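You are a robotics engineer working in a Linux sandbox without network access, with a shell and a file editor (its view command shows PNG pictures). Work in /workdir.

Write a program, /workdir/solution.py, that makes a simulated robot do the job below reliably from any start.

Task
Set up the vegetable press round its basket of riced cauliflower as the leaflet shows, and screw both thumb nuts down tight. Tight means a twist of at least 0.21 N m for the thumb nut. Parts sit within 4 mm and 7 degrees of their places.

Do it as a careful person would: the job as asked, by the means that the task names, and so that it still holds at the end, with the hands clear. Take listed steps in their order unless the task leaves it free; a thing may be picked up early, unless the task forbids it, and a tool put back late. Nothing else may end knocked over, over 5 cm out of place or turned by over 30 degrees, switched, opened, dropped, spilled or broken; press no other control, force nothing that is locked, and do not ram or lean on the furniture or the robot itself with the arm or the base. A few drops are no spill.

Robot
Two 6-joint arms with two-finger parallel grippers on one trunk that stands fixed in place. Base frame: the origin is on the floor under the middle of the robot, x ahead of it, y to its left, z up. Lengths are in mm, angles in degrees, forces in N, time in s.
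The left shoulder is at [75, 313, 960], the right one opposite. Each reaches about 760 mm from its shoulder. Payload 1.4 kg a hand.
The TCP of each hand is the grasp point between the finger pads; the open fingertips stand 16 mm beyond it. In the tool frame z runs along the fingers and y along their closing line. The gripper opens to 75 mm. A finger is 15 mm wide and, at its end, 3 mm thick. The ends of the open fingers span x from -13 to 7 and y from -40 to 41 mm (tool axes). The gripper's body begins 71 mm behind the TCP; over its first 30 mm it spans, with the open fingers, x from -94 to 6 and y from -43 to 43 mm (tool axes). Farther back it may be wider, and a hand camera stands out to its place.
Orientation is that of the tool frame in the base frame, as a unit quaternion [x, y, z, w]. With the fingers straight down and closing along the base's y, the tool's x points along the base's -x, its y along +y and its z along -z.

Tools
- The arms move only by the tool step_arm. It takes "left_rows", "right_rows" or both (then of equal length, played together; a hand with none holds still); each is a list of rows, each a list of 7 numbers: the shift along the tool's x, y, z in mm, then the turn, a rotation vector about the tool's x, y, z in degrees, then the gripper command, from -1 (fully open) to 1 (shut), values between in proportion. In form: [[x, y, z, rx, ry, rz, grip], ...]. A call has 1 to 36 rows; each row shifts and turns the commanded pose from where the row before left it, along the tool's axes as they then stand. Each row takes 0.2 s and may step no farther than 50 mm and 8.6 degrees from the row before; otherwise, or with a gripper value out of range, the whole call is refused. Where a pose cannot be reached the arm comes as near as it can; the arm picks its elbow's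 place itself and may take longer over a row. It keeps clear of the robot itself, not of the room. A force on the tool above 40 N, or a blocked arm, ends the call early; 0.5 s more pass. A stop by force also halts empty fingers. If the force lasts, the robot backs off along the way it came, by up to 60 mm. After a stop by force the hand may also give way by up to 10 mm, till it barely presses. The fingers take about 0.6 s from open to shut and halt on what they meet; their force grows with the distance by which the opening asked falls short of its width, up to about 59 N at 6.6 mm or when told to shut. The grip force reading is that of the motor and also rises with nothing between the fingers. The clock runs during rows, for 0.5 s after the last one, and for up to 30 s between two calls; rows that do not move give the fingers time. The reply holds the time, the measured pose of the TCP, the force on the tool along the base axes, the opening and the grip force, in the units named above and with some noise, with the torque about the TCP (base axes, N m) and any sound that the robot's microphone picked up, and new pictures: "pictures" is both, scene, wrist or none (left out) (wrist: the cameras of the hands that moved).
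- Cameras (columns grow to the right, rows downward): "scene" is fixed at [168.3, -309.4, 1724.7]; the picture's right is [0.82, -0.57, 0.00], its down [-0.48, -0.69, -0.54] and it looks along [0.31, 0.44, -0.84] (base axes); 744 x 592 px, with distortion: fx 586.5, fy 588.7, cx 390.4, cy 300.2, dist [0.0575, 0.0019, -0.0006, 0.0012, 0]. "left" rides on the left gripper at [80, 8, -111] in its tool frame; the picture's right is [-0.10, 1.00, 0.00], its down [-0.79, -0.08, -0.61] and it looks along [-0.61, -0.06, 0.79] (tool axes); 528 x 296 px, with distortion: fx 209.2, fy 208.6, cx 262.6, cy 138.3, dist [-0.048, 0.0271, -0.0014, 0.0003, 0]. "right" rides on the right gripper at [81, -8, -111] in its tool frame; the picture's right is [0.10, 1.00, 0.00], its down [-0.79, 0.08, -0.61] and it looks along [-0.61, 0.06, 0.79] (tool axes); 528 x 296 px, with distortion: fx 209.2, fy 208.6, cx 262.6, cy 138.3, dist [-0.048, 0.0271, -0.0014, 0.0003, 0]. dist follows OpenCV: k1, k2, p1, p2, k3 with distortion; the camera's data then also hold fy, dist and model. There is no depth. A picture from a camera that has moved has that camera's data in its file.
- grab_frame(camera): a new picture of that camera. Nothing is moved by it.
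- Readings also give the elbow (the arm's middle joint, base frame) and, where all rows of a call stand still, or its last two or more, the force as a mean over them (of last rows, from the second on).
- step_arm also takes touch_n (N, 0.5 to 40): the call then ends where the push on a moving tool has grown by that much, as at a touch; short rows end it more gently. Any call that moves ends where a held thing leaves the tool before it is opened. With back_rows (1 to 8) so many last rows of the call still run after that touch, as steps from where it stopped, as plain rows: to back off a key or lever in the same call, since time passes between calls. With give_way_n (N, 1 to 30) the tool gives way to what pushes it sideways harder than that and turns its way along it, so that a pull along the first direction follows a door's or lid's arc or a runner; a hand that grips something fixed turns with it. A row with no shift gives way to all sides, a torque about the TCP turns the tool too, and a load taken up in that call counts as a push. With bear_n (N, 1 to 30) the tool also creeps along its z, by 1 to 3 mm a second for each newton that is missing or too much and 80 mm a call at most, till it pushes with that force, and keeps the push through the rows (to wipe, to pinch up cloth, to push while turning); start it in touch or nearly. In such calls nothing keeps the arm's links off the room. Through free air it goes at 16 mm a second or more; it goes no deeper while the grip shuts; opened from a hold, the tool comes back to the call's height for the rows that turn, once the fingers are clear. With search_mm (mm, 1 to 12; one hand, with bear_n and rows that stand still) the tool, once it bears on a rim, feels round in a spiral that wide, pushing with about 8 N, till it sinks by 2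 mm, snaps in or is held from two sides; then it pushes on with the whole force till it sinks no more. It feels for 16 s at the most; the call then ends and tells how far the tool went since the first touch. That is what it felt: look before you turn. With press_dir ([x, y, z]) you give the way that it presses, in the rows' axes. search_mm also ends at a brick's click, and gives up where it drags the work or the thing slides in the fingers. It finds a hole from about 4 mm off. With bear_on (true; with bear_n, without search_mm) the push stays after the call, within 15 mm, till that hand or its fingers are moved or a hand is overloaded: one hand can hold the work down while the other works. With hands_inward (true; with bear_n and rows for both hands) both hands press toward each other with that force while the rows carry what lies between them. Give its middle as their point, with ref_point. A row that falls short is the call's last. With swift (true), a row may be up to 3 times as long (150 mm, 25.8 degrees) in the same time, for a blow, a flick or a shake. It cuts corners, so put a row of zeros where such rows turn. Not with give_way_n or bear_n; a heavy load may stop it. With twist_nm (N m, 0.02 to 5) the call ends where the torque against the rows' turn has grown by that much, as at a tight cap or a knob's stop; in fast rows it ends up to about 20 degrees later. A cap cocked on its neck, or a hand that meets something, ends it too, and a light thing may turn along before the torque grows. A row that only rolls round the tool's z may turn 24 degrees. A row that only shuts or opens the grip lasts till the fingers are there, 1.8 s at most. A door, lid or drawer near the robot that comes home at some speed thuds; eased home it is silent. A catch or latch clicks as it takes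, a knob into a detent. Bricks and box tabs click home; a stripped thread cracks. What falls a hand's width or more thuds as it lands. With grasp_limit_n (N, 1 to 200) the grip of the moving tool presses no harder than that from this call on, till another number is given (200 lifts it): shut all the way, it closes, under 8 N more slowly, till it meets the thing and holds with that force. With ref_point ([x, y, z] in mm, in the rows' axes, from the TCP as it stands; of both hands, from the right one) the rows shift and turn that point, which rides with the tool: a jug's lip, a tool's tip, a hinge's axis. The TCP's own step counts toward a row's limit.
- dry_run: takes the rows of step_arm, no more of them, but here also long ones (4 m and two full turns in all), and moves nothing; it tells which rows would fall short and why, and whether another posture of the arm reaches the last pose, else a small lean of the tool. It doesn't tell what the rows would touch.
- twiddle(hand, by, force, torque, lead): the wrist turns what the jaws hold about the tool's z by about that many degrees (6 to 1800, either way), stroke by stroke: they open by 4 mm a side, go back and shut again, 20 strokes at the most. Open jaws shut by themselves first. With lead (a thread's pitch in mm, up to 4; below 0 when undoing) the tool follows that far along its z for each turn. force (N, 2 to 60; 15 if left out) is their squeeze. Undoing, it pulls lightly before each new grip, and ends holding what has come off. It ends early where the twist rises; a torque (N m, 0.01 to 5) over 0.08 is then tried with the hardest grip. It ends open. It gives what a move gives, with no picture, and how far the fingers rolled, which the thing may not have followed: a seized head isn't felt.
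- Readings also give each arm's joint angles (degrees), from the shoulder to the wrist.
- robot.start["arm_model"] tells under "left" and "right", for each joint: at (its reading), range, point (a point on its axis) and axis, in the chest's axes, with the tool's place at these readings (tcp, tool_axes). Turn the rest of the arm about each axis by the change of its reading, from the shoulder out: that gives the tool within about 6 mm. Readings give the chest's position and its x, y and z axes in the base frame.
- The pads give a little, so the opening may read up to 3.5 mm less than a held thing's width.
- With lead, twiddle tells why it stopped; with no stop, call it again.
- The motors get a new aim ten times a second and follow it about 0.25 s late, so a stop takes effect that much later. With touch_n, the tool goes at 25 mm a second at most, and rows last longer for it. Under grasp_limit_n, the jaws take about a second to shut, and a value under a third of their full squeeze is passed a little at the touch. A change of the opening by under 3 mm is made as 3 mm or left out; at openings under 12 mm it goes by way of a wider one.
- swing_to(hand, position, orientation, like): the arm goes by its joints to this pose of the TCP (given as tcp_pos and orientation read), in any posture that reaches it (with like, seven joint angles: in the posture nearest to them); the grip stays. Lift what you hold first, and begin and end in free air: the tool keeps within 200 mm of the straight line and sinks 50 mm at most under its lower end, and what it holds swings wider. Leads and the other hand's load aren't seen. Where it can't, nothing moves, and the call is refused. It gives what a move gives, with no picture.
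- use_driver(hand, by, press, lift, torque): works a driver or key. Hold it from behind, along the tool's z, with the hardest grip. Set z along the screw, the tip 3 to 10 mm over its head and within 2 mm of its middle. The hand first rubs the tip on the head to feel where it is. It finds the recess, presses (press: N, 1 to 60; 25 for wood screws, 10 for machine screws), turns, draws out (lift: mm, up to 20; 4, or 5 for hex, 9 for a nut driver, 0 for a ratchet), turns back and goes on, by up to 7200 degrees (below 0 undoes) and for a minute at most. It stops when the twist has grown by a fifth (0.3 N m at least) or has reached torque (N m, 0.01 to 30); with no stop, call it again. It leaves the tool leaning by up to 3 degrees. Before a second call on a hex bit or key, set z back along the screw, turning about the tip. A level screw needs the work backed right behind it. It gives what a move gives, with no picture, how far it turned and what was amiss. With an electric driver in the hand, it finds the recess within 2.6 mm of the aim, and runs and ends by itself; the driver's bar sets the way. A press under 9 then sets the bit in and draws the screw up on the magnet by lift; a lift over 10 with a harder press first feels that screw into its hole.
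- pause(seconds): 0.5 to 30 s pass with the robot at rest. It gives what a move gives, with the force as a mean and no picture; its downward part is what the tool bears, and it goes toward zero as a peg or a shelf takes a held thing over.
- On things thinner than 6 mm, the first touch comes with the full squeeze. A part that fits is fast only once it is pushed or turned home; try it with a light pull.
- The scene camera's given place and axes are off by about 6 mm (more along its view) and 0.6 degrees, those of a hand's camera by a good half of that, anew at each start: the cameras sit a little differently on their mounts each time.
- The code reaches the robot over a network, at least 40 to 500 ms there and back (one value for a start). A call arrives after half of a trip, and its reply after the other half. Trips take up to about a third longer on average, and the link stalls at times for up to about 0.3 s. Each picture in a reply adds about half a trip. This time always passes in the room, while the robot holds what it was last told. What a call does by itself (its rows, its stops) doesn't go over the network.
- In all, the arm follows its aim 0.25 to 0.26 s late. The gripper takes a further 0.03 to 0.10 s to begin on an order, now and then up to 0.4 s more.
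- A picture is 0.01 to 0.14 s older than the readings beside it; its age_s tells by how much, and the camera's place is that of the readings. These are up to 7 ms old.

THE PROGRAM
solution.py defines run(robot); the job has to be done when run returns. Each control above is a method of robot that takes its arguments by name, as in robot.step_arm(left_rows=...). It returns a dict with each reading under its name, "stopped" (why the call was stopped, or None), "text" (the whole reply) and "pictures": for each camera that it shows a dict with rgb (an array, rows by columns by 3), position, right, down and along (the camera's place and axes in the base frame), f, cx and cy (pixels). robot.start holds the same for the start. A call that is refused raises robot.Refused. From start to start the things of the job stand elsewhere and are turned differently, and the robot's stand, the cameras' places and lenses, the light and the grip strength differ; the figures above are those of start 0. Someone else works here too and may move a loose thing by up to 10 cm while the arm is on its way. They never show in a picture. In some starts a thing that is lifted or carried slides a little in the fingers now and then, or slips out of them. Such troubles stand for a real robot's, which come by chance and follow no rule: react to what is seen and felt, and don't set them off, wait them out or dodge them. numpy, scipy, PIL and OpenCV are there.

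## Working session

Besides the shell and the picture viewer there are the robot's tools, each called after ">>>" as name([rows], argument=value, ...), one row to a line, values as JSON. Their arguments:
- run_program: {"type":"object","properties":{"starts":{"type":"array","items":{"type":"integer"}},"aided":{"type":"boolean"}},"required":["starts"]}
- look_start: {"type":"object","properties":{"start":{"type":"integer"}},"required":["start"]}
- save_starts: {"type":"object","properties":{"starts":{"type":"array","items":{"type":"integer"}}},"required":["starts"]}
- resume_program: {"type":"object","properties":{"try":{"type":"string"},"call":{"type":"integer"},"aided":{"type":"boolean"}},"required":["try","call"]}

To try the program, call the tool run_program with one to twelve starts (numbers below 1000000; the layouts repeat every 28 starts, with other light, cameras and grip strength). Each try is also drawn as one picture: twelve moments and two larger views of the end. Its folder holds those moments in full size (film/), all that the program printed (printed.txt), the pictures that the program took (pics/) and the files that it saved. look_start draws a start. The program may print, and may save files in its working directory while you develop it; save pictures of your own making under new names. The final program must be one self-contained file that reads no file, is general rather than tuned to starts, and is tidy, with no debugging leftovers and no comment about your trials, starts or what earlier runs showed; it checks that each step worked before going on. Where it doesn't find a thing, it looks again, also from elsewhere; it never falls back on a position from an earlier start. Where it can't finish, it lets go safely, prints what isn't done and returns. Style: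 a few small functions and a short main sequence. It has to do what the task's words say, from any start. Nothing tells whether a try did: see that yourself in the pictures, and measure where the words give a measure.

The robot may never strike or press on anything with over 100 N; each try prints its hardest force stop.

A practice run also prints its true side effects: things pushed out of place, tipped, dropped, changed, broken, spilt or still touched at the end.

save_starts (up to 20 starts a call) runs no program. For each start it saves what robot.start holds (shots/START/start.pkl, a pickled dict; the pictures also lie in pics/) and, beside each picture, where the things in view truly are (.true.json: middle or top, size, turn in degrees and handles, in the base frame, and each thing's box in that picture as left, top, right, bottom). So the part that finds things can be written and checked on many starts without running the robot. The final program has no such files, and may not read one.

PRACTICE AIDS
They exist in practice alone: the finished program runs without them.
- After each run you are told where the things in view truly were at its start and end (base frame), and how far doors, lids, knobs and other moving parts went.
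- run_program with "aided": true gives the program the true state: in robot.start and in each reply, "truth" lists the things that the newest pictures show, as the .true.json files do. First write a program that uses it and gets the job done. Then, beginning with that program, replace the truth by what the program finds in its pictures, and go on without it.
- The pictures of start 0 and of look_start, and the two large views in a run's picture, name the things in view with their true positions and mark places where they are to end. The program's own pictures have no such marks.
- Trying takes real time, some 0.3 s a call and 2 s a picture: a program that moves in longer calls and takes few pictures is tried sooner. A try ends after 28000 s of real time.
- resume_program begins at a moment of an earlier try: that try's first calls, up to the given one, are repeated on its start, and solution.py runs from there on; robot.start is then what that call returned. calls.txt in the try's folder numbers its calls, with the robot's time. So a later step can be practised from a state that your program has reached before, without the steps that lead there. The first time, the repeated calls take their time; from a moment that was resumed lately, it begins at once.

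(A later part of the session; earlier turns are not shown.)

>>> run_program(starts=[143,144,145,146,147,150,151,152,153,154,155,158])

```text
start 143: the program ran to its end; ended at 135 s after 60 calls; force stops 0; side effects: none; picture: runs/025_start143/film.png
truly, at the start (base frame, mm): press base middle [438.0, 98.0, 857.0], turned 154.0 degrees; drip pan middle [530.0, 450.0, 760.0], turned -93.0 degrees; drain grid middle [357.0, 532.0, 760.0], turned -63.0 degrees; press basket middle [638.0, -182.0, 777.0], turned -145.0 degrees; press plate middle [353.0, -182.0, 765.0], turned -93.0 degrees; pusher block middle [316.0, 395.0, 778.0], turned 91.0 degrees; cross bar middle [432.0, -315.0, 757.0], turned -89.0 degrees; spring middle [546.0, 271.0, 766.0], turned 24.0 degrees; spring collar middle [487.0, 297.0, 752.0], turned -93.0 degrees; spring middle [602.0, -70.0, 758.0], turned -103.0 degrees; spring collar middle [305.0, -58.0, 752.0], turned 142.0 degrees; thumb nut middle [442.0, 238.0, 756.0], turned -126.0 degrees; thumb nut middle [352.0, -69.0, 758.0], turned -176.0 degrees; parts board middle [418.0, -190.0, 751.0], turned -93.0 degrees; parts board middle [447.0, 399.0, 751.0], turned -93.0 degrees
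truly, at the end (base frame, mm): press base middle [438.0, 98.0, 857.0], turned 154.0 degrees; drip pan middle [530.0, 450.0, 760.0], turned -93.0 degrees; drain grid middle [357.0, 532.0, 760.0], turned -63.0 degrees; press basket middle [638.0, -182.0, 777.0], turned -145.0 degrees; press plate middle [353.0, -182.0, 765.0], turned -93.0 degrees; pusher block middle [316.0, 395.0, 778.0], turned 91.0 degrees; cross bar middle [432.0, -315.0, 757.0], turned -89.0 degrees; spring middle [546.0, 271.0, 766.0], turned 24.0 degrees; spring collar middle [487.0, 297.0, 752.0], turned -93.0 degrees; spring middle [602.0, -70.0, 758.0], turned -103.0 degrees; spring collar middle [305.0, -58.0, 752.0], turned 142.0 degrees; thumb nut middle [442.0, 238.0, 756.0], turned -126.0 degrees; thumb nut middle [352.0, -69.0, 758.0], turned -176.0 degrees; parts board middle [418.0, -190.0, 751.0], turned -93.0 degrees; parts board middle [447.0, 399.0, 751.0], turned -93.0 degrees
shift [0.58 2.28] -0.2706687075894152
CK 60 survey

start 144: the program ran to its end; ended at 123 s after 60 calls; force stops 0; side effects: none; picture: runs/025_start144/film.png
truly, at the start (base frame, mm): press base middle [442.0, 77.0, 857.0], turned -159.0 degrees; drip pan middle [541.0, 431.0, 760.0], turned -86.0 degrees; drain grid middle [325.0, 455.0, 760.0], turned 107.0 degrees; press basket middle [676.0, -193.0, 783.0], turned -58.0 degrees; press plate middle [438.0, -217.0, 765.0], turned -86.0 degrees; pusher block middle [373.0, 296.0, 778.0], turned -145.0 degrees; cross bar middle [568.0, -347.0, 757.0], turned -82.0 degrees; spring middle [552.0, 306.0, 766.0], turned -92.0 degrees; spring collar middle [387.0, 225.0, 750.0], turned 57.0 degrees; spring middle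 [678.0, -56.0, 758.0], turned -52.0 degrees; spring collar middle [415.0, -109.0, 752.0], turned 178.0 degrees; thumb nut middle [441.0, 269.0, 758.0], turned -86.0 degrees; thumb nut middle [483.0, -87.0, 758.0], turned 100.0 degrees; parts board middle [503.0, -218.0, 751.0], turned -86.0 degrees; parts board middle [464.0, 371.0, 751.0], turned -86.0 degrees
truly, at the end (base frame, mm): press base middle [442.0, 77.0, 857.0], turned -159.0 degrees; drip pan middle [541.0, 431.0, 760.0], turned -86.0 degrees; drain grid middle [325.0, 455.0, 760.0], turned 107.0 degrees; press basket middle [676.0, -193.0, 783.0], turned -58.0 degrees; press plate middle [438.0, -217.0, 765.0], turned -86.0 degrees; pusher block middle [373.0, 296.0, 778.0], turned -145.0 degrees; cross bar middle [568.0, -347.0, 757.0], turned -82.0 degrees; spring middle [552.0, 306.0, 766.0], turned -92.0 degrees; spring collar middle [387.0, 225.0, 750.0], turned 57.0 degrees; spring middle [678.0, -56.0, 758.0], turned -52.0 degrees; spring collar middle [415.0, -109.0, 752.0], turned 178.0 degrees; thumb nut middle [441.0, 269.0, 758.0], turned -86.0 degrees; thumb nut middle [483.0, -87.0, 758.0], turned 100.0 degrees; parts board middle [464.0, 371.0, 751.0], turned -86.0 degrees; parts board middle [503.0, -218.0, 751.0], turned -86.0 degrees
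shift [-3.03 -1.72] -0.13217079650869934
CK 60 survey

start 145: the simulator could not run this start; take another

start 146: the program ran to its end; ended at 157 s after 60 calls; force stops 0; side effects: none; picture: runs/025_start146/film.png
truly, at the start (base frame, mm): press base middle [391.0, 107.0, 857.0], turned -81.0 degrees; drip pan middle [426.0, 460.0, 760.0], turned -87.0 degrees; drain grid middle [215.0, 468.0, 760.0], turned 38.0 degrees; press basket middle [611.0, -138.0, 777.0], turned -46.0 degrees; press plate middle [315.0, -186.0, 765.0], turned -87.0 degrees; pusher block middle [197.0, 312.0, 778.0], turned -27.0 degrees; cross bar middle [467.0, -354.0, 754.0], turned 163.0 degrees; spring middle [468.0, 277.0, 766.0], turned -110.0 degrees; spring collar middle [413.0, 294.0, 752.0], turned 107.0 degrees; spring middle [463.0, -206.0, 766.0], turned 91.0 degrees; spring collar middle [432.0, -86.0, 752.0], turned -33.0 degrees; thumb nut middle [357.0, 303.0, 758.0], turned 119.0 degrees; thumb nut middle [361.0, -74.0, 758.0], turned 11.0 degrees; parts board middle [380.0, -187.0, 751.0], turned -87.0 degrees; parts board middle [349.0, 400.0, 751.0], turned -87.0 degrees
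truly, at the end (base frame, mm): press base middle [391.0, 107.0, 857.0], turned -81.0 degrees; drip pan middle [426.0, 460.0, 760.0], turned -87.0 degrees; drain grid middle [215.0, 468.0, 760.0], turned 38.0 degrees; press basket middle [611.0, -138.0, 777.0], turned -46.0 degrees; press plate middle [315.0, -186.0, 765.0], turned -87.0 degrees; pusher block middle [197.0, 312.0, 778.0], turned -27.0 degrees; cross bar middle [467.0, -354.0, 754.0], turned 163.0 degrees; spring middle [468.0, 277.0, 766.0], turned -110.0 degrees; spring collar middle [413.0, 294.0, 752.0], turned 107.0 degrees; spring middle [463.0, -206.0, 766.0], turned 91.0 degrees; spring collar middle [432.0, -86.0, 752.0], turned -33.0 degrees; thumb nut middle [357.0, 303.0, 758.0], turned 119.0 degrees; thumb nut middle [361.0, -74.0, 758.0], turned 11.0 degrees; parts board middle [349.0, 400.0, 751.0], turned -87.0 degrees; parts board middle [380.0, -187.0, 751.0], turned -87.0 degrees; press leaflet middle [633.0, 401.0, 873.0], turned -86.0 degrees
shift [7.39 2.68] -0.10013621186229216
CK 60 survey

start 147: the program ran to its end; ended at 121 s after 60 calls; force stops 0; side effects: none; picture: runs/025_start147/film.png
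truly, at the start (base frame, mm): press base middle [404.0, 186.0, 857.0], turned 28.0 degrees; drip pan middle [431.0, 552.0, 760.0], turned -84.0 degrees; drain grid middle [230.0, 567.0, 760.0], turned -50.0 degrees; press basket middle [613.0, -77.0, 782.0], turned -77.0 degrees; press plate middle [363.0, -96.0, 765.0], turned -86.0 degrees; pusher block middle [281.0, 405.0, 778.0], turned -158.0 degrees; cross bar middle [391.0, -251.0, 755.0], turned 31.0 degrees; spring middle [536.0, 427.0, 758.0], turned 64.0 degrees; spring collar middle [202.0, 371.0, 749.0], turned 92.0 degrees; spring middle [531.0, -142.0, 766.0], turned -65.0 degrees; spring collar middle [438.0, 17.0, 752.0], turned -44.0 degrees; thumb nut middle [393.0, 330.0, 756.0], turned 0.0 degrees; thumb nut middle [310.0, -8.0, 758.0], turned -139.0 degrees; parts board middle [428.0, -96.0, 751.0], turned -86.0 degrees; parts board middle [357.0, 489.0, 751.0], turned -84.0 degrees; press leaflet middle [662.0, 520.0, 873.0], turned -84.0 degrees
truly, at the end (base frame, mm): press base middle [404.0, 186.0, 857.0], turned 28.0 degrees; drip pan middle [431.0, 552.0, 760.0], turned -84.0 degrees; drain grid middle [230.0, 567.0, 760.0], turned -50.0 degrees; press basket middle [613.0, -77.0, 782.0], turned -77.0 degrees; press plate middle [363.0, -96.0, 765.0], turned -86.0 degrees; pusher block middle [281.0, 405.0, 778.0], turned -158.0 degrees; cross bar middle [391.0, -251.0, 755.0], turned 31.0 degrees; spring middle [536.0, 427.0, 758.0], turned 64.0 degrees; spring collar middle [202.0, 371.0, 749.0], turned 92.0 degrees; spring middle [531.0, -142.0, 766.0], turned -65.0 degrees; spring collar middle [438.0, 17.0, 752.0], turned -44.0 degrees; thumb nut middle [393.0, 330.0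, 756.0], turned 0.0 degrees; thumb nut middle [310.0, -8.0, 758.0], turned -139.0 degrees; parts board middle [357.0, 489.0, 751.0], turned -84.0 degrees; parts board middle [428.0, -96.0, 751.0], turned -86.0 degrees
shift [ 5.46 -3.17] -0.6578333231450628
CK 60 survey

start 150: the program ran to its end; ended at 133 s after 60 calls; force stops 0; side effects: none; picture: runs/025_start150/film.png
truly, at the start (base frame, mm): press base middle [328.0, 186.0, 857.0], turned 167.0 degrees; drip pan middle [391.0, 536.0, 760.0], turned -85.0 degrees; drain grid middle [181.0, 504.0, 760.0], turned -116.0 degrees; press basket middle [500.0, -183.0, 785.0], turned 128.0 degrees; press plate middle [304.0, -137.0, 765.0], turned -88.0 degrees; pusher block middle [215.0, 370.0, 778.0], turned -85.0 degrees; cross bar middle [293.0, -235.0, 757.0], turned -3.0 degrees; spring middle [447.0, 357.0, 766.0], turned 77.0 degrees; spring collar middle [388.0, 385.0, 752.0], turned 134.0 degrees; spring middle [620.0, -47.0, 758.0], turned -124.0 degrees; spring collar middle [297.0, -13.0, 752.0], turned 30.0 degrees; thumb nut middle [309.0, 349.0, 758.0], turned 125.0 degrees; thumb nut middle [215.0, -15.0, 758.0], turned -162.0 degrees; parts board middle [369.0, -140.0, 751.0], turned -88.0 degrees
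truly, at the end (base frame, mm): press base middle [328.0, 186.0, 857.0], turned 167.0 degrees; drip pan middle [391.0, 536.0, 760.0], turned -85.0 degrees; drain grid middle [181.0, 504.0, 760.0], turned -116.0 degrees; press basket middle [500.0, -183.0, 785.0], turned 128.0 degrees; press plate middle [304.0, -137.0, 765.0], turned -88.0 degrees; pusher block middle [215.0, 370.0, 778.0], turned -85.0 degrees; cross bar middle [293.0, -235.0, 757.0], turned -3.0 degrees; spring middle [447.0, 357.0, 766.0], turned 77.0 degrees; spring collar middle [388.0, 385.0, 752.0], turned 134.0 degrees; spring middle [620.0, -47.0, 758.0], turned -124.0 degrees; spring collar middle [297.0, -13.0, 752.0], turned 30.0 degrees; thumb nut middle [309.0, 349.0, 758.0], turned 125.0 degrees; thumb nut middle [215.0, -15.0, 758.0], turned -162.0 degrees; parts board middle [316.0, 474.0, 751.0], turned -85.0 degrees; parts board middle [369.0, -140.0, 751.0], turned -88.0 degrees; press leaflet middle [615.0, 431.0, 873.0], turned -86.0 degrees
shift [3.01 1.27] -0.11258988270072123
CK 60 survey

start 151: the program ran to its end; ended at 131 s after 60 calls; force stops 0; side effects: none; picture: runs/025_start151/film.png
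truly, at the start (base frame, mm): press base middle [431.0, 91.0, 857.0], turned -78.0 degrees; drip pan middle [473.0, 450.0, 760.0], turned -83.0 degrees; drain grid middle [271.0, 442.0, 760.0], turned -1.0 degrees; press basket middle [561.0, -183.0, 785.0], turned -85.0 degrees; press plate middle [412.0, -197.0, 765.0], turned -85.0 degrees; pusher block middle [302.0, 279.0, 778.0], turned -83.0 degrees; cross bar middle [446.0, -324.0, 757.0], turned 166.0 degrees; spring middle [580.0, 318.0, 758.0], turned 118.0 degrees; spring collar middle [446.0, 284.0, 752.0], turned 165.0 degrees; spring middle [656.0, -101.0, 758.0], turned 10.0 degrees; spring collar middle [512.0, -64.0, 752.0], turned 14.0 degrees; thumb nut middle [382.0, 283.0, 758.0], turned -83.0 degrees; thumb nut middle [373.0, -95.0, 758.0], turned -153.0 degrees; parts board middle [477.0, -196.0, 751.0], turned -85.0 degrees; parts board middle [400.0, 386.0, 751.0], turned -83.0 degrees; press leaflet middle [696.0, 396.0, 873.0], turned -83.0 degrees
truly, at the end (base frame, mm): press base middle [431.0, 91.0, 857.0], turned -78.0 degrees; drip pan middle [473.0, 450.0, 760.0], turned -83.0 degrees; drain grid middle [271.0, 442.0, 760.0], turned -1.0 degrees; press basket middle [561.0, -183.0, 785.0], turned -85.0 degrees; press plate middle [412.0, -197.0, 765.0], turned -85.0 degrees; pusher block middle [302.0, 279.0, 778.0], turned -83.0 degrees; cross bar middle [446.0, -324.0, 757.0], turned 166.0 degrees; spring middle [580.0, 318.0, 758.0], turned 118.0 degrees; spring collar middle [446.0, 284.0, 752.0], turned 165.0 degrees; spring middle [656.0, -101.0, 758.0], turned 10.0 degrees; spring collar middle [512.0, -64.0, 752.0], turned 14.0 degrees; thumb nut middle [382.0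, 283.0, 758.0], turned -83.0 degrees; thumb nut middle [373.0, -95.0, 758.0], turned -153.0 degrees; parts board middle [400.0, 386.0, 751.0], turned -83.0 degrees; parts board middle [477.0, -196.0, 751.0], turned -85.0 degrees
shift [ 6.35 -9.12] -0.877842011615229
CK 60 survey

start 152: the program ran to its end; ended at 136 s after 60 calls; force stops 0; side effects: none; picture: runs/025_start152/film.png
truly, at the start (base frame, mm): press base middle [339.0, -4.0, 857.0], turned 173.0 degrees; drip pan middle [429.0, 366.0, 760.0], turned -90.0 degrees; drain grid middle [226.0, 453.0, 759.0], turned 65.0 degrees; press basket middle [613.0, -231.0, 777.0], turned 119.0 degrees; press plate middle [289.0, -280.0, 765.0], turned -89.0 degrees; pusher block middle [239.0, 217.0, 778.0], turned -90.0 degrees; cross bar middle [311.0, -449.0, 755.0], turned -30.0 degrees; spring middle [522.0, 233.0, 758.0], turned 25.0 degrees; spring collar middle [413.0, 202.0, 752.0], turned -110.0 degrees; spring middle [463.0, -314.0, 766.0], turned -93.0 degrees; spring collar middle [408.0, -136.0, 748.0], turned 115.0 degrees; thumb nut middle [319.0, 211.0, 758.0], turned -90.0 degrees; thumb nut middle [246.0, -167.0, 758.0], turned 102.0 degrees; parts board middle [349.0, 311.0, 751.0], turned -90.0 degrees; parts board middle [354.0, -284.0, 751.0], turned -89.0 degrees; press leaflet middle [650.0, 271.0, 873.0], turned -89.0 degrees
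truly, at the end (base frame, mm): press base middle [339.0, -4.0, 857.0], turned 173.0 degrees; drip pan middle [429.0, 366.0, 760.0], turned -90.0 degrees; drain grid middle [226.0, 453.0, 759.0], turned 65.0 degrees; press basket middle [613.0, -231.0, 777.0], turned 119.0 degrees; press plate middle [289.0, -280.0, 765.0], turned -89.0 degrees; pusher block middle [239.0, 217.0, 778.0], turned -90.0 degrees; cross bar middle [311.0, -449.0, 755.0], turned -30.0 degrees; spring middle [522.0, 233.0, 758.0], turned 25.0 degrees; spring collar middle [413.0, 202.0, 752.0], turned -110.0 degrees; spring middle [463.0, -314.0, 766.0], turned -93.0 degrees; spring collar middle [408.0, -136.0, 748.0], turned 115.0 degrees; thumb nut middle [319.0, 211.0, 758.0], turned -90.0 degrees; thumb nut middle [246.0, -167.0, 758.0], turned 102.0 degrees; parts board middle [349.0, 311.0, 751.0], turned -90.0 degrees; parts board middle [354.0, -284.0, 751.0], turned -89.0 degrees; press leaflet middle [650.0, 271.0, 873.0], turned -89.0 degrees
shift [-2.57  4.23] 0.7366901526211365
CK 60 survey

start 153: the program ran to its end; ended at 135 s after 60 calls; force stops 0; side effects: none; picture: runs/025_start153/film.png
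truly, at the start (base frame, mm): press base middle [426.0, 58.0, 857.0], turned -167.0 degrees; drip pan middle [505.0, 391.0, 760.0], turned -92.0 degrees; drain grid middle [298.0, 484.0, 760.0], turned 87.0 degrees; press basket middle [543.0, -263.0, 785.0], turned -1.0 degrees; press plate middle [332.0, -242.0, 765.0], turned -92.0 degrees; pusher block middle [294.0, 323.0, 778.0], turned -170.0 degrees; cross bar middle [418.0, -408.0, 754.0], turned 6.0 degrees; spring middle [503.0, 268.0, 766.0], turned 51.0 degrees; spring collar middle [468.0, 218.0, 752.0], turned 105.0 degrees; spring middle [589.0, -173.0, 748.0], turned -88.0 degrees; spring collar middle [257.0, -114.0, 752.0], turned -36.0 degrees; thumb nut middle [388.0, 241.0, 758.0], turned -92.0 degrees; thumb nut middle [405.0, -100.0, 754.0], turned 132.0 degrees; parts board middle [422.0, 340.0, 751.0], turned -92.0 degrees; parts board middle [397.0, -249.0, 751.0], turned -92.0 degrees; press leaflet middle [717.0, 355.0, 873.0], turned -90.0 degrees
truly, at the end (base frame, mm): press base middle [426.0, 58.0, 857.0], turned -167.0 degrees; drip pan middle [505.0, 391.0, 760.0], turned -92.0 degrees; drain grid middle [298.0, 484.0, 760.0], turned 87.0 degrees; press basket middle [543.0, -263.0, 785.0], turned -1.0 degrees; press plate middle [332.0, -242.0, 765.0], turned -92.0 degrees; pusher block middle [294.0, 323.0, 778.0], turned -170.0 degrees; cross bar middle [418.0, -408.0, 754.0], turned 6.0 degrees; spring middle [503.0, 268.0, 766.0], turned 51.0 degrees; spring collar middle [468.0, 218.0, 752.0], turned 105.0 degrees; spring middle [589.0, -173.0, 748.0], turned -88.0 degrees; spring collar middle [257.0, -114.0, 752.0], turned -36.0 degrees; thumb nut middle [388.0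, 241.0, 758.0], turned -92.0 degrees; thumb nut middle [405.0, -100.0, 754.0], turned 132.0 degrees; parts board middle [397.0, -249.0, 751.0], turned -92.0 degrees; parts board middle [422.0, 340.0, 751.0], turned -92.0 degrees
shift [-4.37 -6.4 ] -1.2361498283435193
CK 60 survey

start 154: the program ran to its end; ended at 142 s after 60 calls; force stops 0; side effects: none; picture: runs/025_start154/film.png
truly, at the start (base frame, mm): press base middle [472.0, 165.0, 857.0], turned 7.0 degrees; drip pan middle [528.0, 492.0, 760.0], turned -90.0 degrees; drain grid middle [333.0, 552.0, 760.0], turned -23.0 degrees; press basket middle [617.0, -139.0, 785.0], turned -79.0 degrees; press plate middle [400.0, -147.0, 765.0], turned -89.0 degrees; pusher block middle [340.0, 374.0, 778.0], turned -130.0 degrees; cross bar middle [447.0, -309.0, 755.0], turned -35.0 degrees; spring middle [587.0, 331.0, 766.0], turned -158.0 degrees; spring collar middle [476.0, 331.0, 752.0], turned 35.0 degrees; spring middle [544.0, -26.0, 766.0], turned -74.0 degrees; spring collar middle [342.0, -32.0, 752.0], turned -120.0 degrees; thumb nut middle [419.0, 337.0, 758.0], turned -90.0 degrees; thumb nut middle [401.0, -45.0, 758.0], turned -88.0 degrees; parts board middle [466.0, -150.0, 751.0], turned -89.0 degrees; parts board middle [448.0, 437.0, 751.0], turned -90.0 degrees
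truly, at the end (base frame, mm): press base middle [472.0, 165.0, 857.0], turned 7.0 degrees; drip pan middle [528.0, 492.0, 760.0], turned -90.0 degrees; drain grid middle [333.0, 552.0, 760.0], turned -23.0 degrees; press basket middle [617.0, -139.0, 785.0], turned -79.0 degrees; press plate middle [400.0, -147.0, 765.0], turned -89.0 degrees; pusher block middle [340.0, 374.0, 778.0], turned -130.0 degrees; cross bar middle [447.0, -309.0, 755.0], turned -35.0 degrees; spring middle [587.0, 331.0, 766.0], turned -158.0 degrees; spring collar middle [476.0, 331.0, 752.0], turned 35.0 degrees; spring middle [544.0, -26.0, 766.0], turned -74.0 degrees; spring collar middle [342.0, -32.0, 752.0], turned -120.0 degrees; thumb nut middle [419.0, 337.0, 758.0], turned -90.0 degrees; thumb nut middle [401.0, -45.0, 758.0], turned -88.0 degrees; parts board middle [448.0, 437.0, 751.0], turned -90.0 degrees; parts board middle [466.0, -150.0, 751.0], turned -89.0 degrees
shift [-9.13  5.97] 0.6426862307167731
CK 60 survey

start 155: the program ran to its end; ended at 137 s after 60 calls; force stops 0; side effects: none; picture: runs/025_start155/film.png
truly, at the start (base frame, mm): press base middle [316.0, 176.0, 857.0], turned -1.0 degrees; drip pan middle [452.0, 538.0, 760.0], turned -88.0 degrees; drain grid middle [254.0, 551.0, 760.0], turned 94.0 degrees; press basket middle [576.0, -124.0, 782.0], turned -166.0 degrees; press plate middle [325.0, -119.0, 765.0], turned -89.0 degrees; pusher block middle [232.0, 390.0, 778.0], turned -25.0 degrees; cross bar middle [392.0, -222.0, 757.0], turned 1.0 degrees; spring middle [481.0, 407.0, 766.0], turned 149.0 degrees; spring collar middle [413.0, 353.0, 752.0], turned -180.0 degrees; spring middle [573.0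, -9.0, 748.0], turned 95.0 degrees; spring collar middle [330.0, 16.0, 750.0], turned -140.0 degrees; thumb nut middle [366.0, 358.0, 758.0], turned -168.0 degrees; thumb nut middle [234.0, -7.0, 758.0], turned 61.0 degrees; parts board middle [390.0, -122.0, 751.0], turned -89.0 degrees; parts board middle [374.0, 481.0, 751.0], turned -88.0 degrees
truly, at the end (base frame, mm): press base middle [316.0, 176.0, 857.0], turned -1.0 degrees; drip pan middle [452.0, 538.0, 760.0], turned -88.0 degrees; drain grid middle [254.0, 551.0, 760.0], turned 94.0 degrees; press basket middle [576.0, -124.0, 782.0], turned -166.0 degrees; press plate middle [325.0, -119.0, 765.0], turned -89.0 degrees; pusher block middle [232.0, 390.0, 778.0], turned -25.0 degrees; cross bar middle [392.0, -222.0, 757.0], turned 1.0 degrees; spring middle [481.0, 407.0, 766.0], turned 149.0 degrees; spring collar middle [413.0, 353.0, 752.0], turned -180.0 degrees; spring middle [573.0, -9.0, 748.0], turned 95.0 degrees; spring collar middle [330.0, 16.0, 750.0], turned -140.0 degrees; thumb nut middle [366.0, 358.0, 758.0], turned -168.0 degrees; thumb nut middle [234.0, -7.0, 758.0], turned 61.0 degrees; parts board middle [374.0, 481.0, 751.0], turned -88.0 degrees; parts board middle [390.0, -122.0, 751.0], turned -89.0 degrees
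shift [-9.52 -0.64] -0.5620409813462723
CK 60 survey

start 158: the program ran to its end; ended at 122 s after 60 calls; force stops 0; side effects: none; picture: runs/025_start158/film.png
truly, at the start (base frame, mm): press base middle [457.0, 143.0, 857.0], turned -89.0 degrees; drip pan middle [508.0, 493.0, 760.0], turned -89.0 degrees; drain grid middle [323.0, 529.0, 760.0], turned 22.0 degrees; press basket middle [643.0, -66.0, 777.0], turned 39.0 degrees; press plate middle [370.0, -148.0, 765.0], turned -89.0 degrees; pusher block middle [325.0, 407.0, 778.0], turned 130.0 degrees; cross bar middle [596.0, -321.0, 749.0], turned 30.0 degrees; spring middle [561.0, 276.0, 748.0], turned -88.0 degrees; spring collar middle [489.0, 294.0, 749.0], turned 159.0 degrees; spring middle [565.0, -162.0, 766.0], turned -105.0 degrees; spring collar middle [459.0, -27.0, 752.0], turned 149.0 degrees; thumb nut middle [406.0, 282.0, 756.0], turned 1.0 degrees; thumb nut middle [409.0, -25.0, 758.0], turned -177.0 degrees; parts board middle [429.0, 437.0, 751.0], turned -89.0 degrees; parts board middle [435.0, -153.0, 751.0], turned -89.0 degrees
truly, at the end (base frame, mm): press base middle [457.0, 143.0, 857.0], turned -89.0 degrees; drip pan middle [508.0, 493.0, 760.0], turned -89.0 degrees; drain grid middle [323.0, 529.0, 760.0], turned 22.0 degrees; press basket middle [643.0, -66.0, 777.0], turned 39.0 degrees; press plate middle [370.0, -148.0, 765.0], turned -89.0 degrees; pusher block middle [325.0, 407.0, 778.0], turned 130.0 degrees; cross bar middle [596.0, -321.0, 749.0], turned 30.0 degrees; spring middle [561.0, 276.0, 748.0], turned -88.0 degrees; spring collar middle [489.0, 294.0, 749.0], turned 159.0 degrees; spring middle [565.0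, -162.0, 766.0], turned -105.0 degrees; spring collar middle [459.0, -27.0, 752.0], turned 149.0 degrees; thumb nut middle [406.0, 282.0, 756.0], turned 1.0 degrees; thumb nut middle [409.0, -25.0, 758.0], turned -177.0 degrees; parts board middle [429.0, 437.0, 751.0], turned -89.0 degrees; parts board middle [435.0, -153.0, 751.0], turned -89.0 degrees
shift [-9.66  0.27] -0.1132353294614461
CK 60 survey
```

>>> run_program(starts=[173,159,160,161,162,163,164,165])

```text
start 173: the program ran to its end; ended at 124 s after 60 calls; force stops 0; side effects: none; picture: runs/026_start173/film.png
truly, at the start (base frame, mm): press base middle [362.0, -34.0, 857.0], turned -94.0 degrees; drip pan middle [447.0, 318.0, 760.0], turned -92.0 degrees; drain grid middle [251.0, 399.0, 760.0], turned -36.0 degrees; press basket middle [577.0, -295.0, 777.0], turned 143.0 degrees; press plate middle [274.0, -315.0, 765.0], turned -92.0 degrees; pusher block middle [416.0, 188.0, 778.0], turned -26.0 degrees; cross bar middle [294.0, -445.0, 757.0], turned 9.0 degrees; spring middle [478.0, 208.0, 766.0], turned 79.0 degrees; spring collar middle [432.0, 120.0, 749.0], turned 68.0 degrees; spring middle [428.0, -233.0, 766.0], turned 44.0 degrees; spring collar middle [277.0, -199.0, 752.0], turned 122.0 degrees; thumb nut middle [330.0, 168.0, 758.0], turned -92.0 degrees; thumb nut middle [213.0, -158.0, 756.0], turned -176.0 degrees; parts board middle [364.0, 267.0, 751.0], turned -92.0 degrees; parts board middle [339.0, -323.0, 751.0], turned -92.0 degrees; press leaflet middle [644.0, 305.0, 873.0], turned -93.0 degrees
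truly, at the end (base frame, mm): press base middle [362.0, -34.0, 857.0], turned -94.0 degrees; drip pan middle [447.0, 318.0, 760.0], turned -92.0 degrees; drain grid middle [251.0, 399.0, 760.0], turned -36.0 degrees; press basket middle [581.0, -243.0, 777.0], turned 144.0 degrees; press plate middle [274.0, -315.0, 765.0], turned -92.0 degrees; pusher block middle [416.0, 188.0, 778.0], turned -26.0 degrees; cross bar middle [294.0, -445.0, 757.0], turned 9.0 degrees; spring middle [478.0, 208.0, 766.0], turned 79.0 degrees; spring collar middle [432.0, 120.0, 749.0], turned 68.0 degrees; spring middle [428.0, -233.0, 766.0], turned 44.0 degrees; spring collar middle [277.0, -199.0, 752.0], turned 122.0 degrees; thumb nut middle [330.0, 168.0, 758.0], turned -92.0 degrees; thumb nut middle [213.0, -158.0, 756.0], turned -176.0 degrees; parts board middle [339.0, -323.0, 751.0], turned -92.0 degrees; parts board middle [364.0, 267.0, 751.0], turned -92.0 degrees; press leaflet middle [644.0, 305.0, 873.0], turned -93.0 degrees
shift [-2.31 -1.85] 0.258869189497986
CK 60 survey

start 159: the program ran to its end; ended at 132 s after 60 calls; force stops 0; side effects: none; picture: runs/026_start159/film.png
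truly, at the start (base frame, mm): press base middle [441.0, 68.0, 857.0], turned 4.0 degrees; drip pan middle [498.0, 437.0, 760.0], turned -87.0 degrees; drain grid middle [306.0, 436.0, 760.0], turned -26.0 degrees; press basket middle [601.0, -185.0, 785.0], turned 12.0 degrees; press plate middle [401.0, -215.0, 765.0], turned -84.0 degrees; pusher block middle [316.0, 278.0, 778.0], turned -87.0 degrees; cross bar middle [407.0, -348.0, 757.0], turned 168.0 degrees; spring middle [566.0, 223.0, 748.0], turned -167.0 degrees; spring collar middle [427.0, 237.0, 749.0], turned 177.0 degrees; spring middle [578.0, -71.0, 766.0], turned 27.0 degrees; spring collar middle [459.0, -113.0, 752.0], turned 10.0 degrees; thumb nut middle [379.0, 258.0, 758.0], turned -50.0 degrees; thumb nut middle [395.0, -75.0, 754.0], turned 88.0 degrees; parts board middle [466.0, -213.0, 751.0], turned -84.0 degrees; parts board middle [421.0, 378.0, 751.0], turned -87.0 degrees
truly, at the end (base frame, mm): press base middle [441.0, 68.0, 857.0], turned 4.0 degrees; drip pan middle [498.0, 437.0, 760.0], turned -87.0 degrees; drain grid middle [306.0, 436.0, 760.0], turned -26.0 degrees; press basket middle [601.0, -185.0, 785.0], turned 12.0 degrees; press plate middle [401.0, -215.0, 765.0], turned -84.0 degrees; pusher block middle [316.0, 278.0, 778.0], turned -87.0 degrees; cross bar middle [407.0, -348.0, 757.0], turned 168.0 degrees; spring middle [566.0, 223.0, 748.0], turned -167.0 degrees; spring collar middle [427.0, 237.0, 749.0], turned 177.0 degrees; spring middle [578.0, -71.0, 766.0], turned 27.0 degrees; spring collar middle [459.0, -113.0, 752.0], turned 10.0 degrees; thumb nut middle [379.0, 258.0, 758.0], turned -50.0 degrees; thumb nut middle [395.0, -75.0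, 754.0], turned 88.0 degrees; parts board middle [421.0, 378.0, 751.0], turned -87.0 degrees; parts board middle [466.0, -213.0, 751.0], turned -84.0 degrees
shift [-6.38  2.08] -0.057875342965028054
CK 60 survey

start 160: the program ran to its end; ended at 123 s after 60 calls; force stops 0; side effects: none; picture: runs/026_start160/film.png
truly, at the start (base frame, mm): press base middle [350.0, 100.0, 857.0], turned -153.0 degrees; drip pan middle [441.0, 448.0, 760.0], turned -90.0 degrees; drain grid middle [276.0, 448.0, 760.0], turned -90.0 degrees; press basket middle [625.0, -139.0, 777.0], turned -177.0 degrees; press plate middle [295.0, -192.0, 765.0], turned -90.0 degrees; pusher block middle [241.0, 334.0, 778.0], turned -39.0 degrees; cross bar middle [359.0, -297.0, 757.0], turned 0.0 degrees; spring middle [447.0, 304.0, 766.0], turned -125.0 degrees; spring collar middle [406.0, 293.0, 752.0], turned -90.0 degrees; spring middle [545.0, -60.0, 748.0], turned -168.0 degrees; spring collar middle [316.0, -53.0, 749.0], turned 96.0 degrees; thumb nut middle [244.0, 270.0, 758.0], turned 177.0 degrees; thumb nut middle [242.0, -92.0, 758.0], turned 103.0 degrees; parts board middle [360.0, -197.0, 751.0], turned -90.0 degrees; parts board middle [361.0, 393.0, 751.0], turned -90.0 degrees; press leaflet middle [634.0, 428.0, 873.0], turned -89.0 degrees
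truly, at the end (base frame, mm): press base middle [350.0, 100.0, 857.0], turned -153.0 degrees; drip pan middle [441.0, 448.0, 760.0], turned -90.0 degrees; drain grid middle [276.0, 448.0, 760.0], turned -90.0 degrees; press basket middle [625.0, -139.0, 777.0], turned -177.0 degrees; press plate middle [295.0, -192.0, 765.0], turned -90.0 degrees; pusher block middle [241.0, 334.0, 778.0], turned -39.0 degrees; cross bar middle [359.0, -297.0, 757.0], turned 0.0 degrees; spring middle [447.0, 304.0, 766.0], turned -125.0 degrees; spring collar middle [406.0, 293.0, 752.0], turned -90.0 degrees; spring middle [545.0, -60.0, 748.0], turned -168.0 degrees; spring collar middle [316.0, -53.0, 749.0], turned 96.0 degrees; thumb nut middle [244.0, 270.0, 758.0], turned 177.0 degrees; thumb nut middle [242.0, -92.0, 758.0], turned 103.0 degrees; parts board middle [360.0, -197.0, 751.0], turned -90.0 degrees; parts board middle [361.0, 393.0, 751.0], turned -90.0 degrees
shift [ 9.53 -2.33] -0.47095348295815853
CK 60 survey

start 161: the program ran to its end; ended at 149 s after 60 calls; force stops 0; side effects: none; picture: runs/026_start161/film.png
truly, at the start (base frame, mm): press base middle [446.0, 108.0, 857.0], turned 14.0 degrees; drip pan middle [509.0, 453.0, 760.0], turned -88.0 degrees; drain grid middle [309.0, 542.0, 759.0], turned -11.0 degrees; press basket middle [612.0, -188.0, 784.0], turned 109.0 degrees; press plate middle [382.0, -190.0, 765.0], turned -88.0 degrees; pusher block middle [285.0, 312.0, 778.0], turned -85.0 degrees; cross bar middle [539.0, -325.0, 757.0], turned 178.0 degrees; spring middle [569.0, 343.0, 766.0], turned 144.0 degrees; spring collar middle [463.0, 302.0, 752.0], turned -32.0 degrees; spring middle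 [633.0, -97.0, 758.0], turned 49.0 degrees; spring collar middle [426.0, -91.0, 752.0], turned -64.0 degrees; thumb nut middle [403.0, 295.0, 758.0], turned -88.0 degrees; thumb nut middle [320.0, -99.0, 758.0], turned -43.0 degrees; parts board middle [431.0, 396.0, 751.0], turned -88.0 degrees; parts board middle [447.0, -194.0, 751.0], turned -88.0 degrees
truly, at the end (base frame, mm): press base middle [446.0, 108.0, 857.0], turned 14.0 degrees; drip pan middle [509.0, 453.0, 760.0], turned -88.0 degrees; drain grid middle [309.0, 542.0, 759.0], turned -11.0 degrees; press basket middle [612.0, -188.0, 784.0], turned 109.0 degrees; press plate middle [382.0, -190.0, 765.0], turned -88.0 degrees; pusher block middle [285.0, 312.0, 778.0], turned -85.0 degrees; cross bar middle [539.0, -325.0, 757.0], turned 178.0 degrees; spring middle [569.0, 343.0, 766.0], turned 144.0 degrees; spring collar middle [463.0, 302.0, 752.0], turned -32.0 degrees; spring middle [633.0, -97.0, 758.0], turned 49.0 degrees; spring collar middle [426.0, -91.0, 752.0], turned -64.0 degrees; thumb nut middle [403.0, 295.0, 758.0], turned -88.0 degrees; thumb nut middle [320.0, -99.0, 758.0], turned -43.0 degrees; parts board middle [431.0, 396.0, 751.0], turned -88.0 degrees; parts board middle [447.0, -194.0, 751.0], turned -88.0 degrees
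shift [-4.15  4.15] 0.8397647614245081
CK 60 survey

start 162: the program ran to its end; ended at 148 s after 60 calls; force stops 0; side effects: none; picture: runs/026_start162/film.png
truly, at the start (base frame, mm): press base middle [376.0, 152.0, 857.0], turned -87.0 degrees; drip pan middle [413.0, 510.0, 760.0], turned -85.0 degrees; drain grid middle [249.0, 495.0, 760.0], turned -85.0 degrees; press basket middle [537.0, -92.0, 785.0], turned -147.0 degrees; press plate middle [327.0, -141.0, 765.0], turned -85.0 degrees; pusher block middle [238.0, 343.0, 778.0], turned -85.0 degrees; cross bar middle [445.0, -239.0, 757.0], turned -163.0 degrees; spring middle [453.0, 303.0, 748.0], turned -177.0 degrees; spring collar middle [392.0, 353.0, 752.0], turned -85.0 degrees; spring middle [524.0, 36.0, 758.0], turned 106.0 degrees; spring collar middle [428.0, -36.0, 752.0], turned -85.0 degrees; thumb nut middle [174.0, 322.0, 754.0], turned 5.0 degrees; thumb nut middle [247.0, -32.0, 758.0], turned -24.0 degrees; parts board middle [338.0, 448.0, 751.0], turned -85.0 degrees; parts board middle [392.0, -140.0, 751.0], turned -85.0 degrees; press leaflet middle [650.0, 410.0, 873.0], turned -86.0 degrees
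truly, at the end (base frame, mm): press base middle [376.0, 152.0, 857.0], turned -87.0 degrees; drip pan middle [413.0, 510.0, 760.0], turned -85.0 degrees; drain grid middle [249.0, 495.0, 760.0], turned -85.0 degrees; press basket middle [537.0, -92.0, 785.0], turned -147.0 degrees; press plate middle [327.0, -141.0, 765.0], turned -85.0 degrees; pusher block middle [238.0, 343.0, 778.0], turned -85.0 degrees; cross bar middle [445.0, -239.0, 757.0], turned -163.0 degrees; spring middle [453.0, 303.0, 748.0], turned -177.0 degrees; spring collar middle [392.0, 353.0, 752.0], turned -85.0 degrees; spring middle [524.0, 36.0, 758.0], turned 106.0 degrees; spring collar middle [428.0, -36.0, 752.0], turned -85.0 degrees; thumb nut middle [174.0, 322.0, 754.0], turned 5.0 degrees; thumb nut middle [247.0, -32.0, 758.0], turned -24.0 degrees; parts board middle [338.0, 448.0, 751.0], turned -85.0 degrees; parts board middle [392.0, -140.0, 751.0], turned -85.0 degrees
shift [ 6.66 -1.58] 0.33509511530937175
CK 60 survey

start 163: the program ran to its end; ended at 118 s after 60 calls; force stops 0; side effects: none; picture: runs/026_start163/film.png
truly, at the start (base frame, mm): press base middle [466.0, 148.0, 857.0], turned -176.0 degrees; drip pan middle [585.0, 457.0, 760.0], turned -94.0 degrees; drain grid middle [374.0, 452.0, 760.0], turned -107.0 degrees; press basket middle [551.0, -182.0, 785.0], turned -94.0 degrees; press plate middle [401.0, -173.0, 765.0], turned -94.0 degrees; pusher block middle [356.0, 323.0, 778.0], turned 69.0 degrees; cross bar middle [473.0, -295.0, 757.0], turned 170.0 degrees; spring middle [597.0, 329.0, 766.0], turned -166.0 degrees; spring collar middle [541.0, 305.0, 752.0], turned -94.0 degrees; spring middle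 [670.0, -241.0, 758.0], turned -31.0 degrees; spring collar middle [517.0, -84.0, 752.0], turned -94.0 degrees; thumb nut middle [453.0, 303.0, 758.0], turned 108.0 degrees; thumb nut middle [348.0, -17.0, 756.0], turned -3.0 degrees; parts board middle [502.0, 407.0, 751.0], turned -94.0 degrees; parts board middle [465.0, -182.0, 751.0], turned -94.0 degrees
truly, at the end (base frame, mm): press base middle [466.0, 148.0, 857.0], turned -176.0 degrees; drip pan middle [585.0, 457.0, 760.0], turned -94.0 degrees; drain grid middle [374.0, 452.0, 760.0], turned -107.0 degrees; press basket middle [551.0, -182.0, 785.0], turned -94.0 degrees; press plate middle [401.0, -173.0, 765.0], turned -94.0 degrees; cross bar middle [473.0, -295.0, 757.0], turned 170.0 degrees; spring middle [597.0, 329.0, 766.0], turned -166.0 degrees; spring collar middle [541.0, 305.0, 752.0], turned -94.0 degrees; spring middle [670.0, -241.0, 758.0], turned -31.0 degrees; spring collar middle [517.0, -84.0, 752.0], turned -94.0 degrees; thumb nut middle [453.0, 303.0, 758.0], turned 108.0 degrees; thumb nut middle [348.0, -17.0, 756.0], turned -3.0 degrees; parts board middle [465.0, -182.0, 751.0], turned -94.0 degrees; parts board middle [502.0, 407.0, 751.0], turned -94.0 degrees
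shift [-11.45  -0.11] -0.07144369426578479
CK 60 survey

start 164: the program ran to its end; ended at 128 s after 60 calls; force stops 0; side effects: none; picture: runs/026_start164/film.png
truly, at the start (base frame, mm): press base middle [434.0, 165.0, 857.0], turned -91.0 degrees; drip pan middle [496.0, 514.0, 760.0], turned -91.0 degrees; drain grid middle [278.0, 555.0, 760.0], turned 102.0 degrees; press basket middle [493.0, -145.0, 785.0], turned -128.0 degrees; press plate middle [339.0, -124.0, 765.0], turned -91.0 degrees; pusher block middle [265.0, 435.0, 778.0], turned 130.0 degrees; cross bar middle [323.0, -273.0, 755.0], turned -175.0 degrees; spring middle [587.0, 317.0, 758.0], turned 11.0 degrees; spring collar middle [462.0, 332.0, 752.0], turned 164.0 degrees; spring middle [590.0, -8.0, 758.0], turned 16.0 degrees; spring collar middle [427.0, -12.0, 752.0], turned 116.0 degrees; thumb nut middle [318.0, 358.0, 758.0], turned 12.0 degrees; thumb nut middle [375.0, 27.0, 756.0], turned -170.0 degrees; parts board middle [404.0, -130.0, 751.0], turned -91.0 degrees; parts board middle [415.0, 460.0, 751.0], turned -91.0 degrees
truly, at the end (base frame, mm): press base middle [434.0, 165.0, 857.0], turned -91.0 degrees; drip pan middle [496.0, 514.0, 760.0], turned -91.0 degrees; drain grid middle [278.0, 555.0, 760.0], turned 102.0 degrees; press basket middle [493.0, -145.0, 785.0], turned -128.0 degrees; press plate middle [339.0, -124.0, 765.0], turned -91.0 degrees; pusher block middle [265.0, 435.0, 778.0], turned 130.0 degrees; cross bar middle [323.0, -273.0, 755.0], turned -175.0 degrees; spring middle [587.0, 317.0, 758.0], turned 11.0 degrees; spring collar middle [462.0, 332.0, 752.0], turned 164.0 degrees; spring middle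 [590.0, -8.0, 758.0], turned 16.0 degrees; spring collar middle [427.0, -12.0, 752.0], turned 116.0 degrees; thumb nut middle [318.0, 358.0, 758.0], turned 12.0 degrees; thumb nut middle [375.0, 27.0, 756.0], turned -170.0 degrees; parts board middle [415.0, 460.0, 751.0], turned -91.0 degrees; parts board middle [404.0, -130.0, 751.0], turned -91.0 degrees
shift [ 1.33 -3.08] -0.06841568315289237
CK 60 survey

start 165: the program ran to its end; ended at 145 s after 60 calls; force stops 0; side effects: none; picture: runs/026_start165/film.png
truly, at the start (base frame, mm): press base middle [433.0, 54.0, 857.0], turned -94.0 degrees; drip pan middle [531.0, 410.0, 760.0], turned -96.0 degrees; drain grid middle [353.0, 511.0, 760.0], turned 18.0 degrees; press basket middle [495.0, -237.0, 785.0], turned -122.0 degrees; press plate middle [318.0, -211.0, 765.0], turned -96.0 degrees; pusher block middle [306.0, 372.0, 778.0], turned -87.0 degrees; cross bar middle [331.0, -361.0, 756.0], turned 162.0 degrees; spring middle [616.0, 284.0, 748.0], turned -5.0 degrees; spring collar middle [494.0, 257.0, 752.0], turned 118.0 degrees; spring middle [580.0, -112.0, 758.0], turned 27.0 degrees; spring collar middle [302.0, -85.0, 752.0], turned -63.0 degrees; thumb nut middle [400.0, 223.0, 754.0], turned -28.0 degrees; thumb nut middle [247.0, -106.0, 758.0], turned 74.0 degrees; parts board middle [382.0, -223.0, 751.0], turned -96.0 degrees; parts board middle [445.0, 364.0, 751.0], turned -96.0 degrees
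truly, at the end (base frame, mm): press base middle [433.0, 54.0, 857.0], turned -94.0 degrees; drip pan middle [531.0, 410.0, 760.0], turned -96.0 degrees; drain grid middle [353.0, 511.0, 760.0], turned 18.0 degrees; press basket middle [495.0, -237.0, 785.0], turned -122.0 degrees; press plate middle [318.0, -211.0, 765.0], turned -96.0 degrees; pusher block middle [306.0, 372.0, 778.0], turned -87.0 degrees; cross bar middle [331.0, -361.0, 756.0], turned 162.0 degrees; spring middle [616.0, 284.0, 748.0], turned -5.0 degrees; spring collar middle [494.0, 257.0, 752.0], turned 118.0 degrees; spring middle [580.0, -112.0, 758.0], turned 27.0 degrees; spring collar middle [302.0, -85.0, 752.0], turned -63.0 degrees; thumb nut middle [400.0, 223.0, 754.0], turned -28.0 degrees; thumb nut middle [247.0, -106.0, 758.0], turned 74.0 degrees; parts board middle [382.0, -223.0, 751.0], turned -96.0 degrees; parts board middle [445.0, 364.0, 751.0], turned -96.0 degrees
shift [-13.24   1.53] 0.17807760699648156
CK 60 survey
```

```bash
cd /workdir; du -sh runs/025_start143 runs; df -h /workdir | tail -1
```

```text
20M	runs/025_start143
1.1G	runs
/dev/vda        252G  2.7G   79G   4% /
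```

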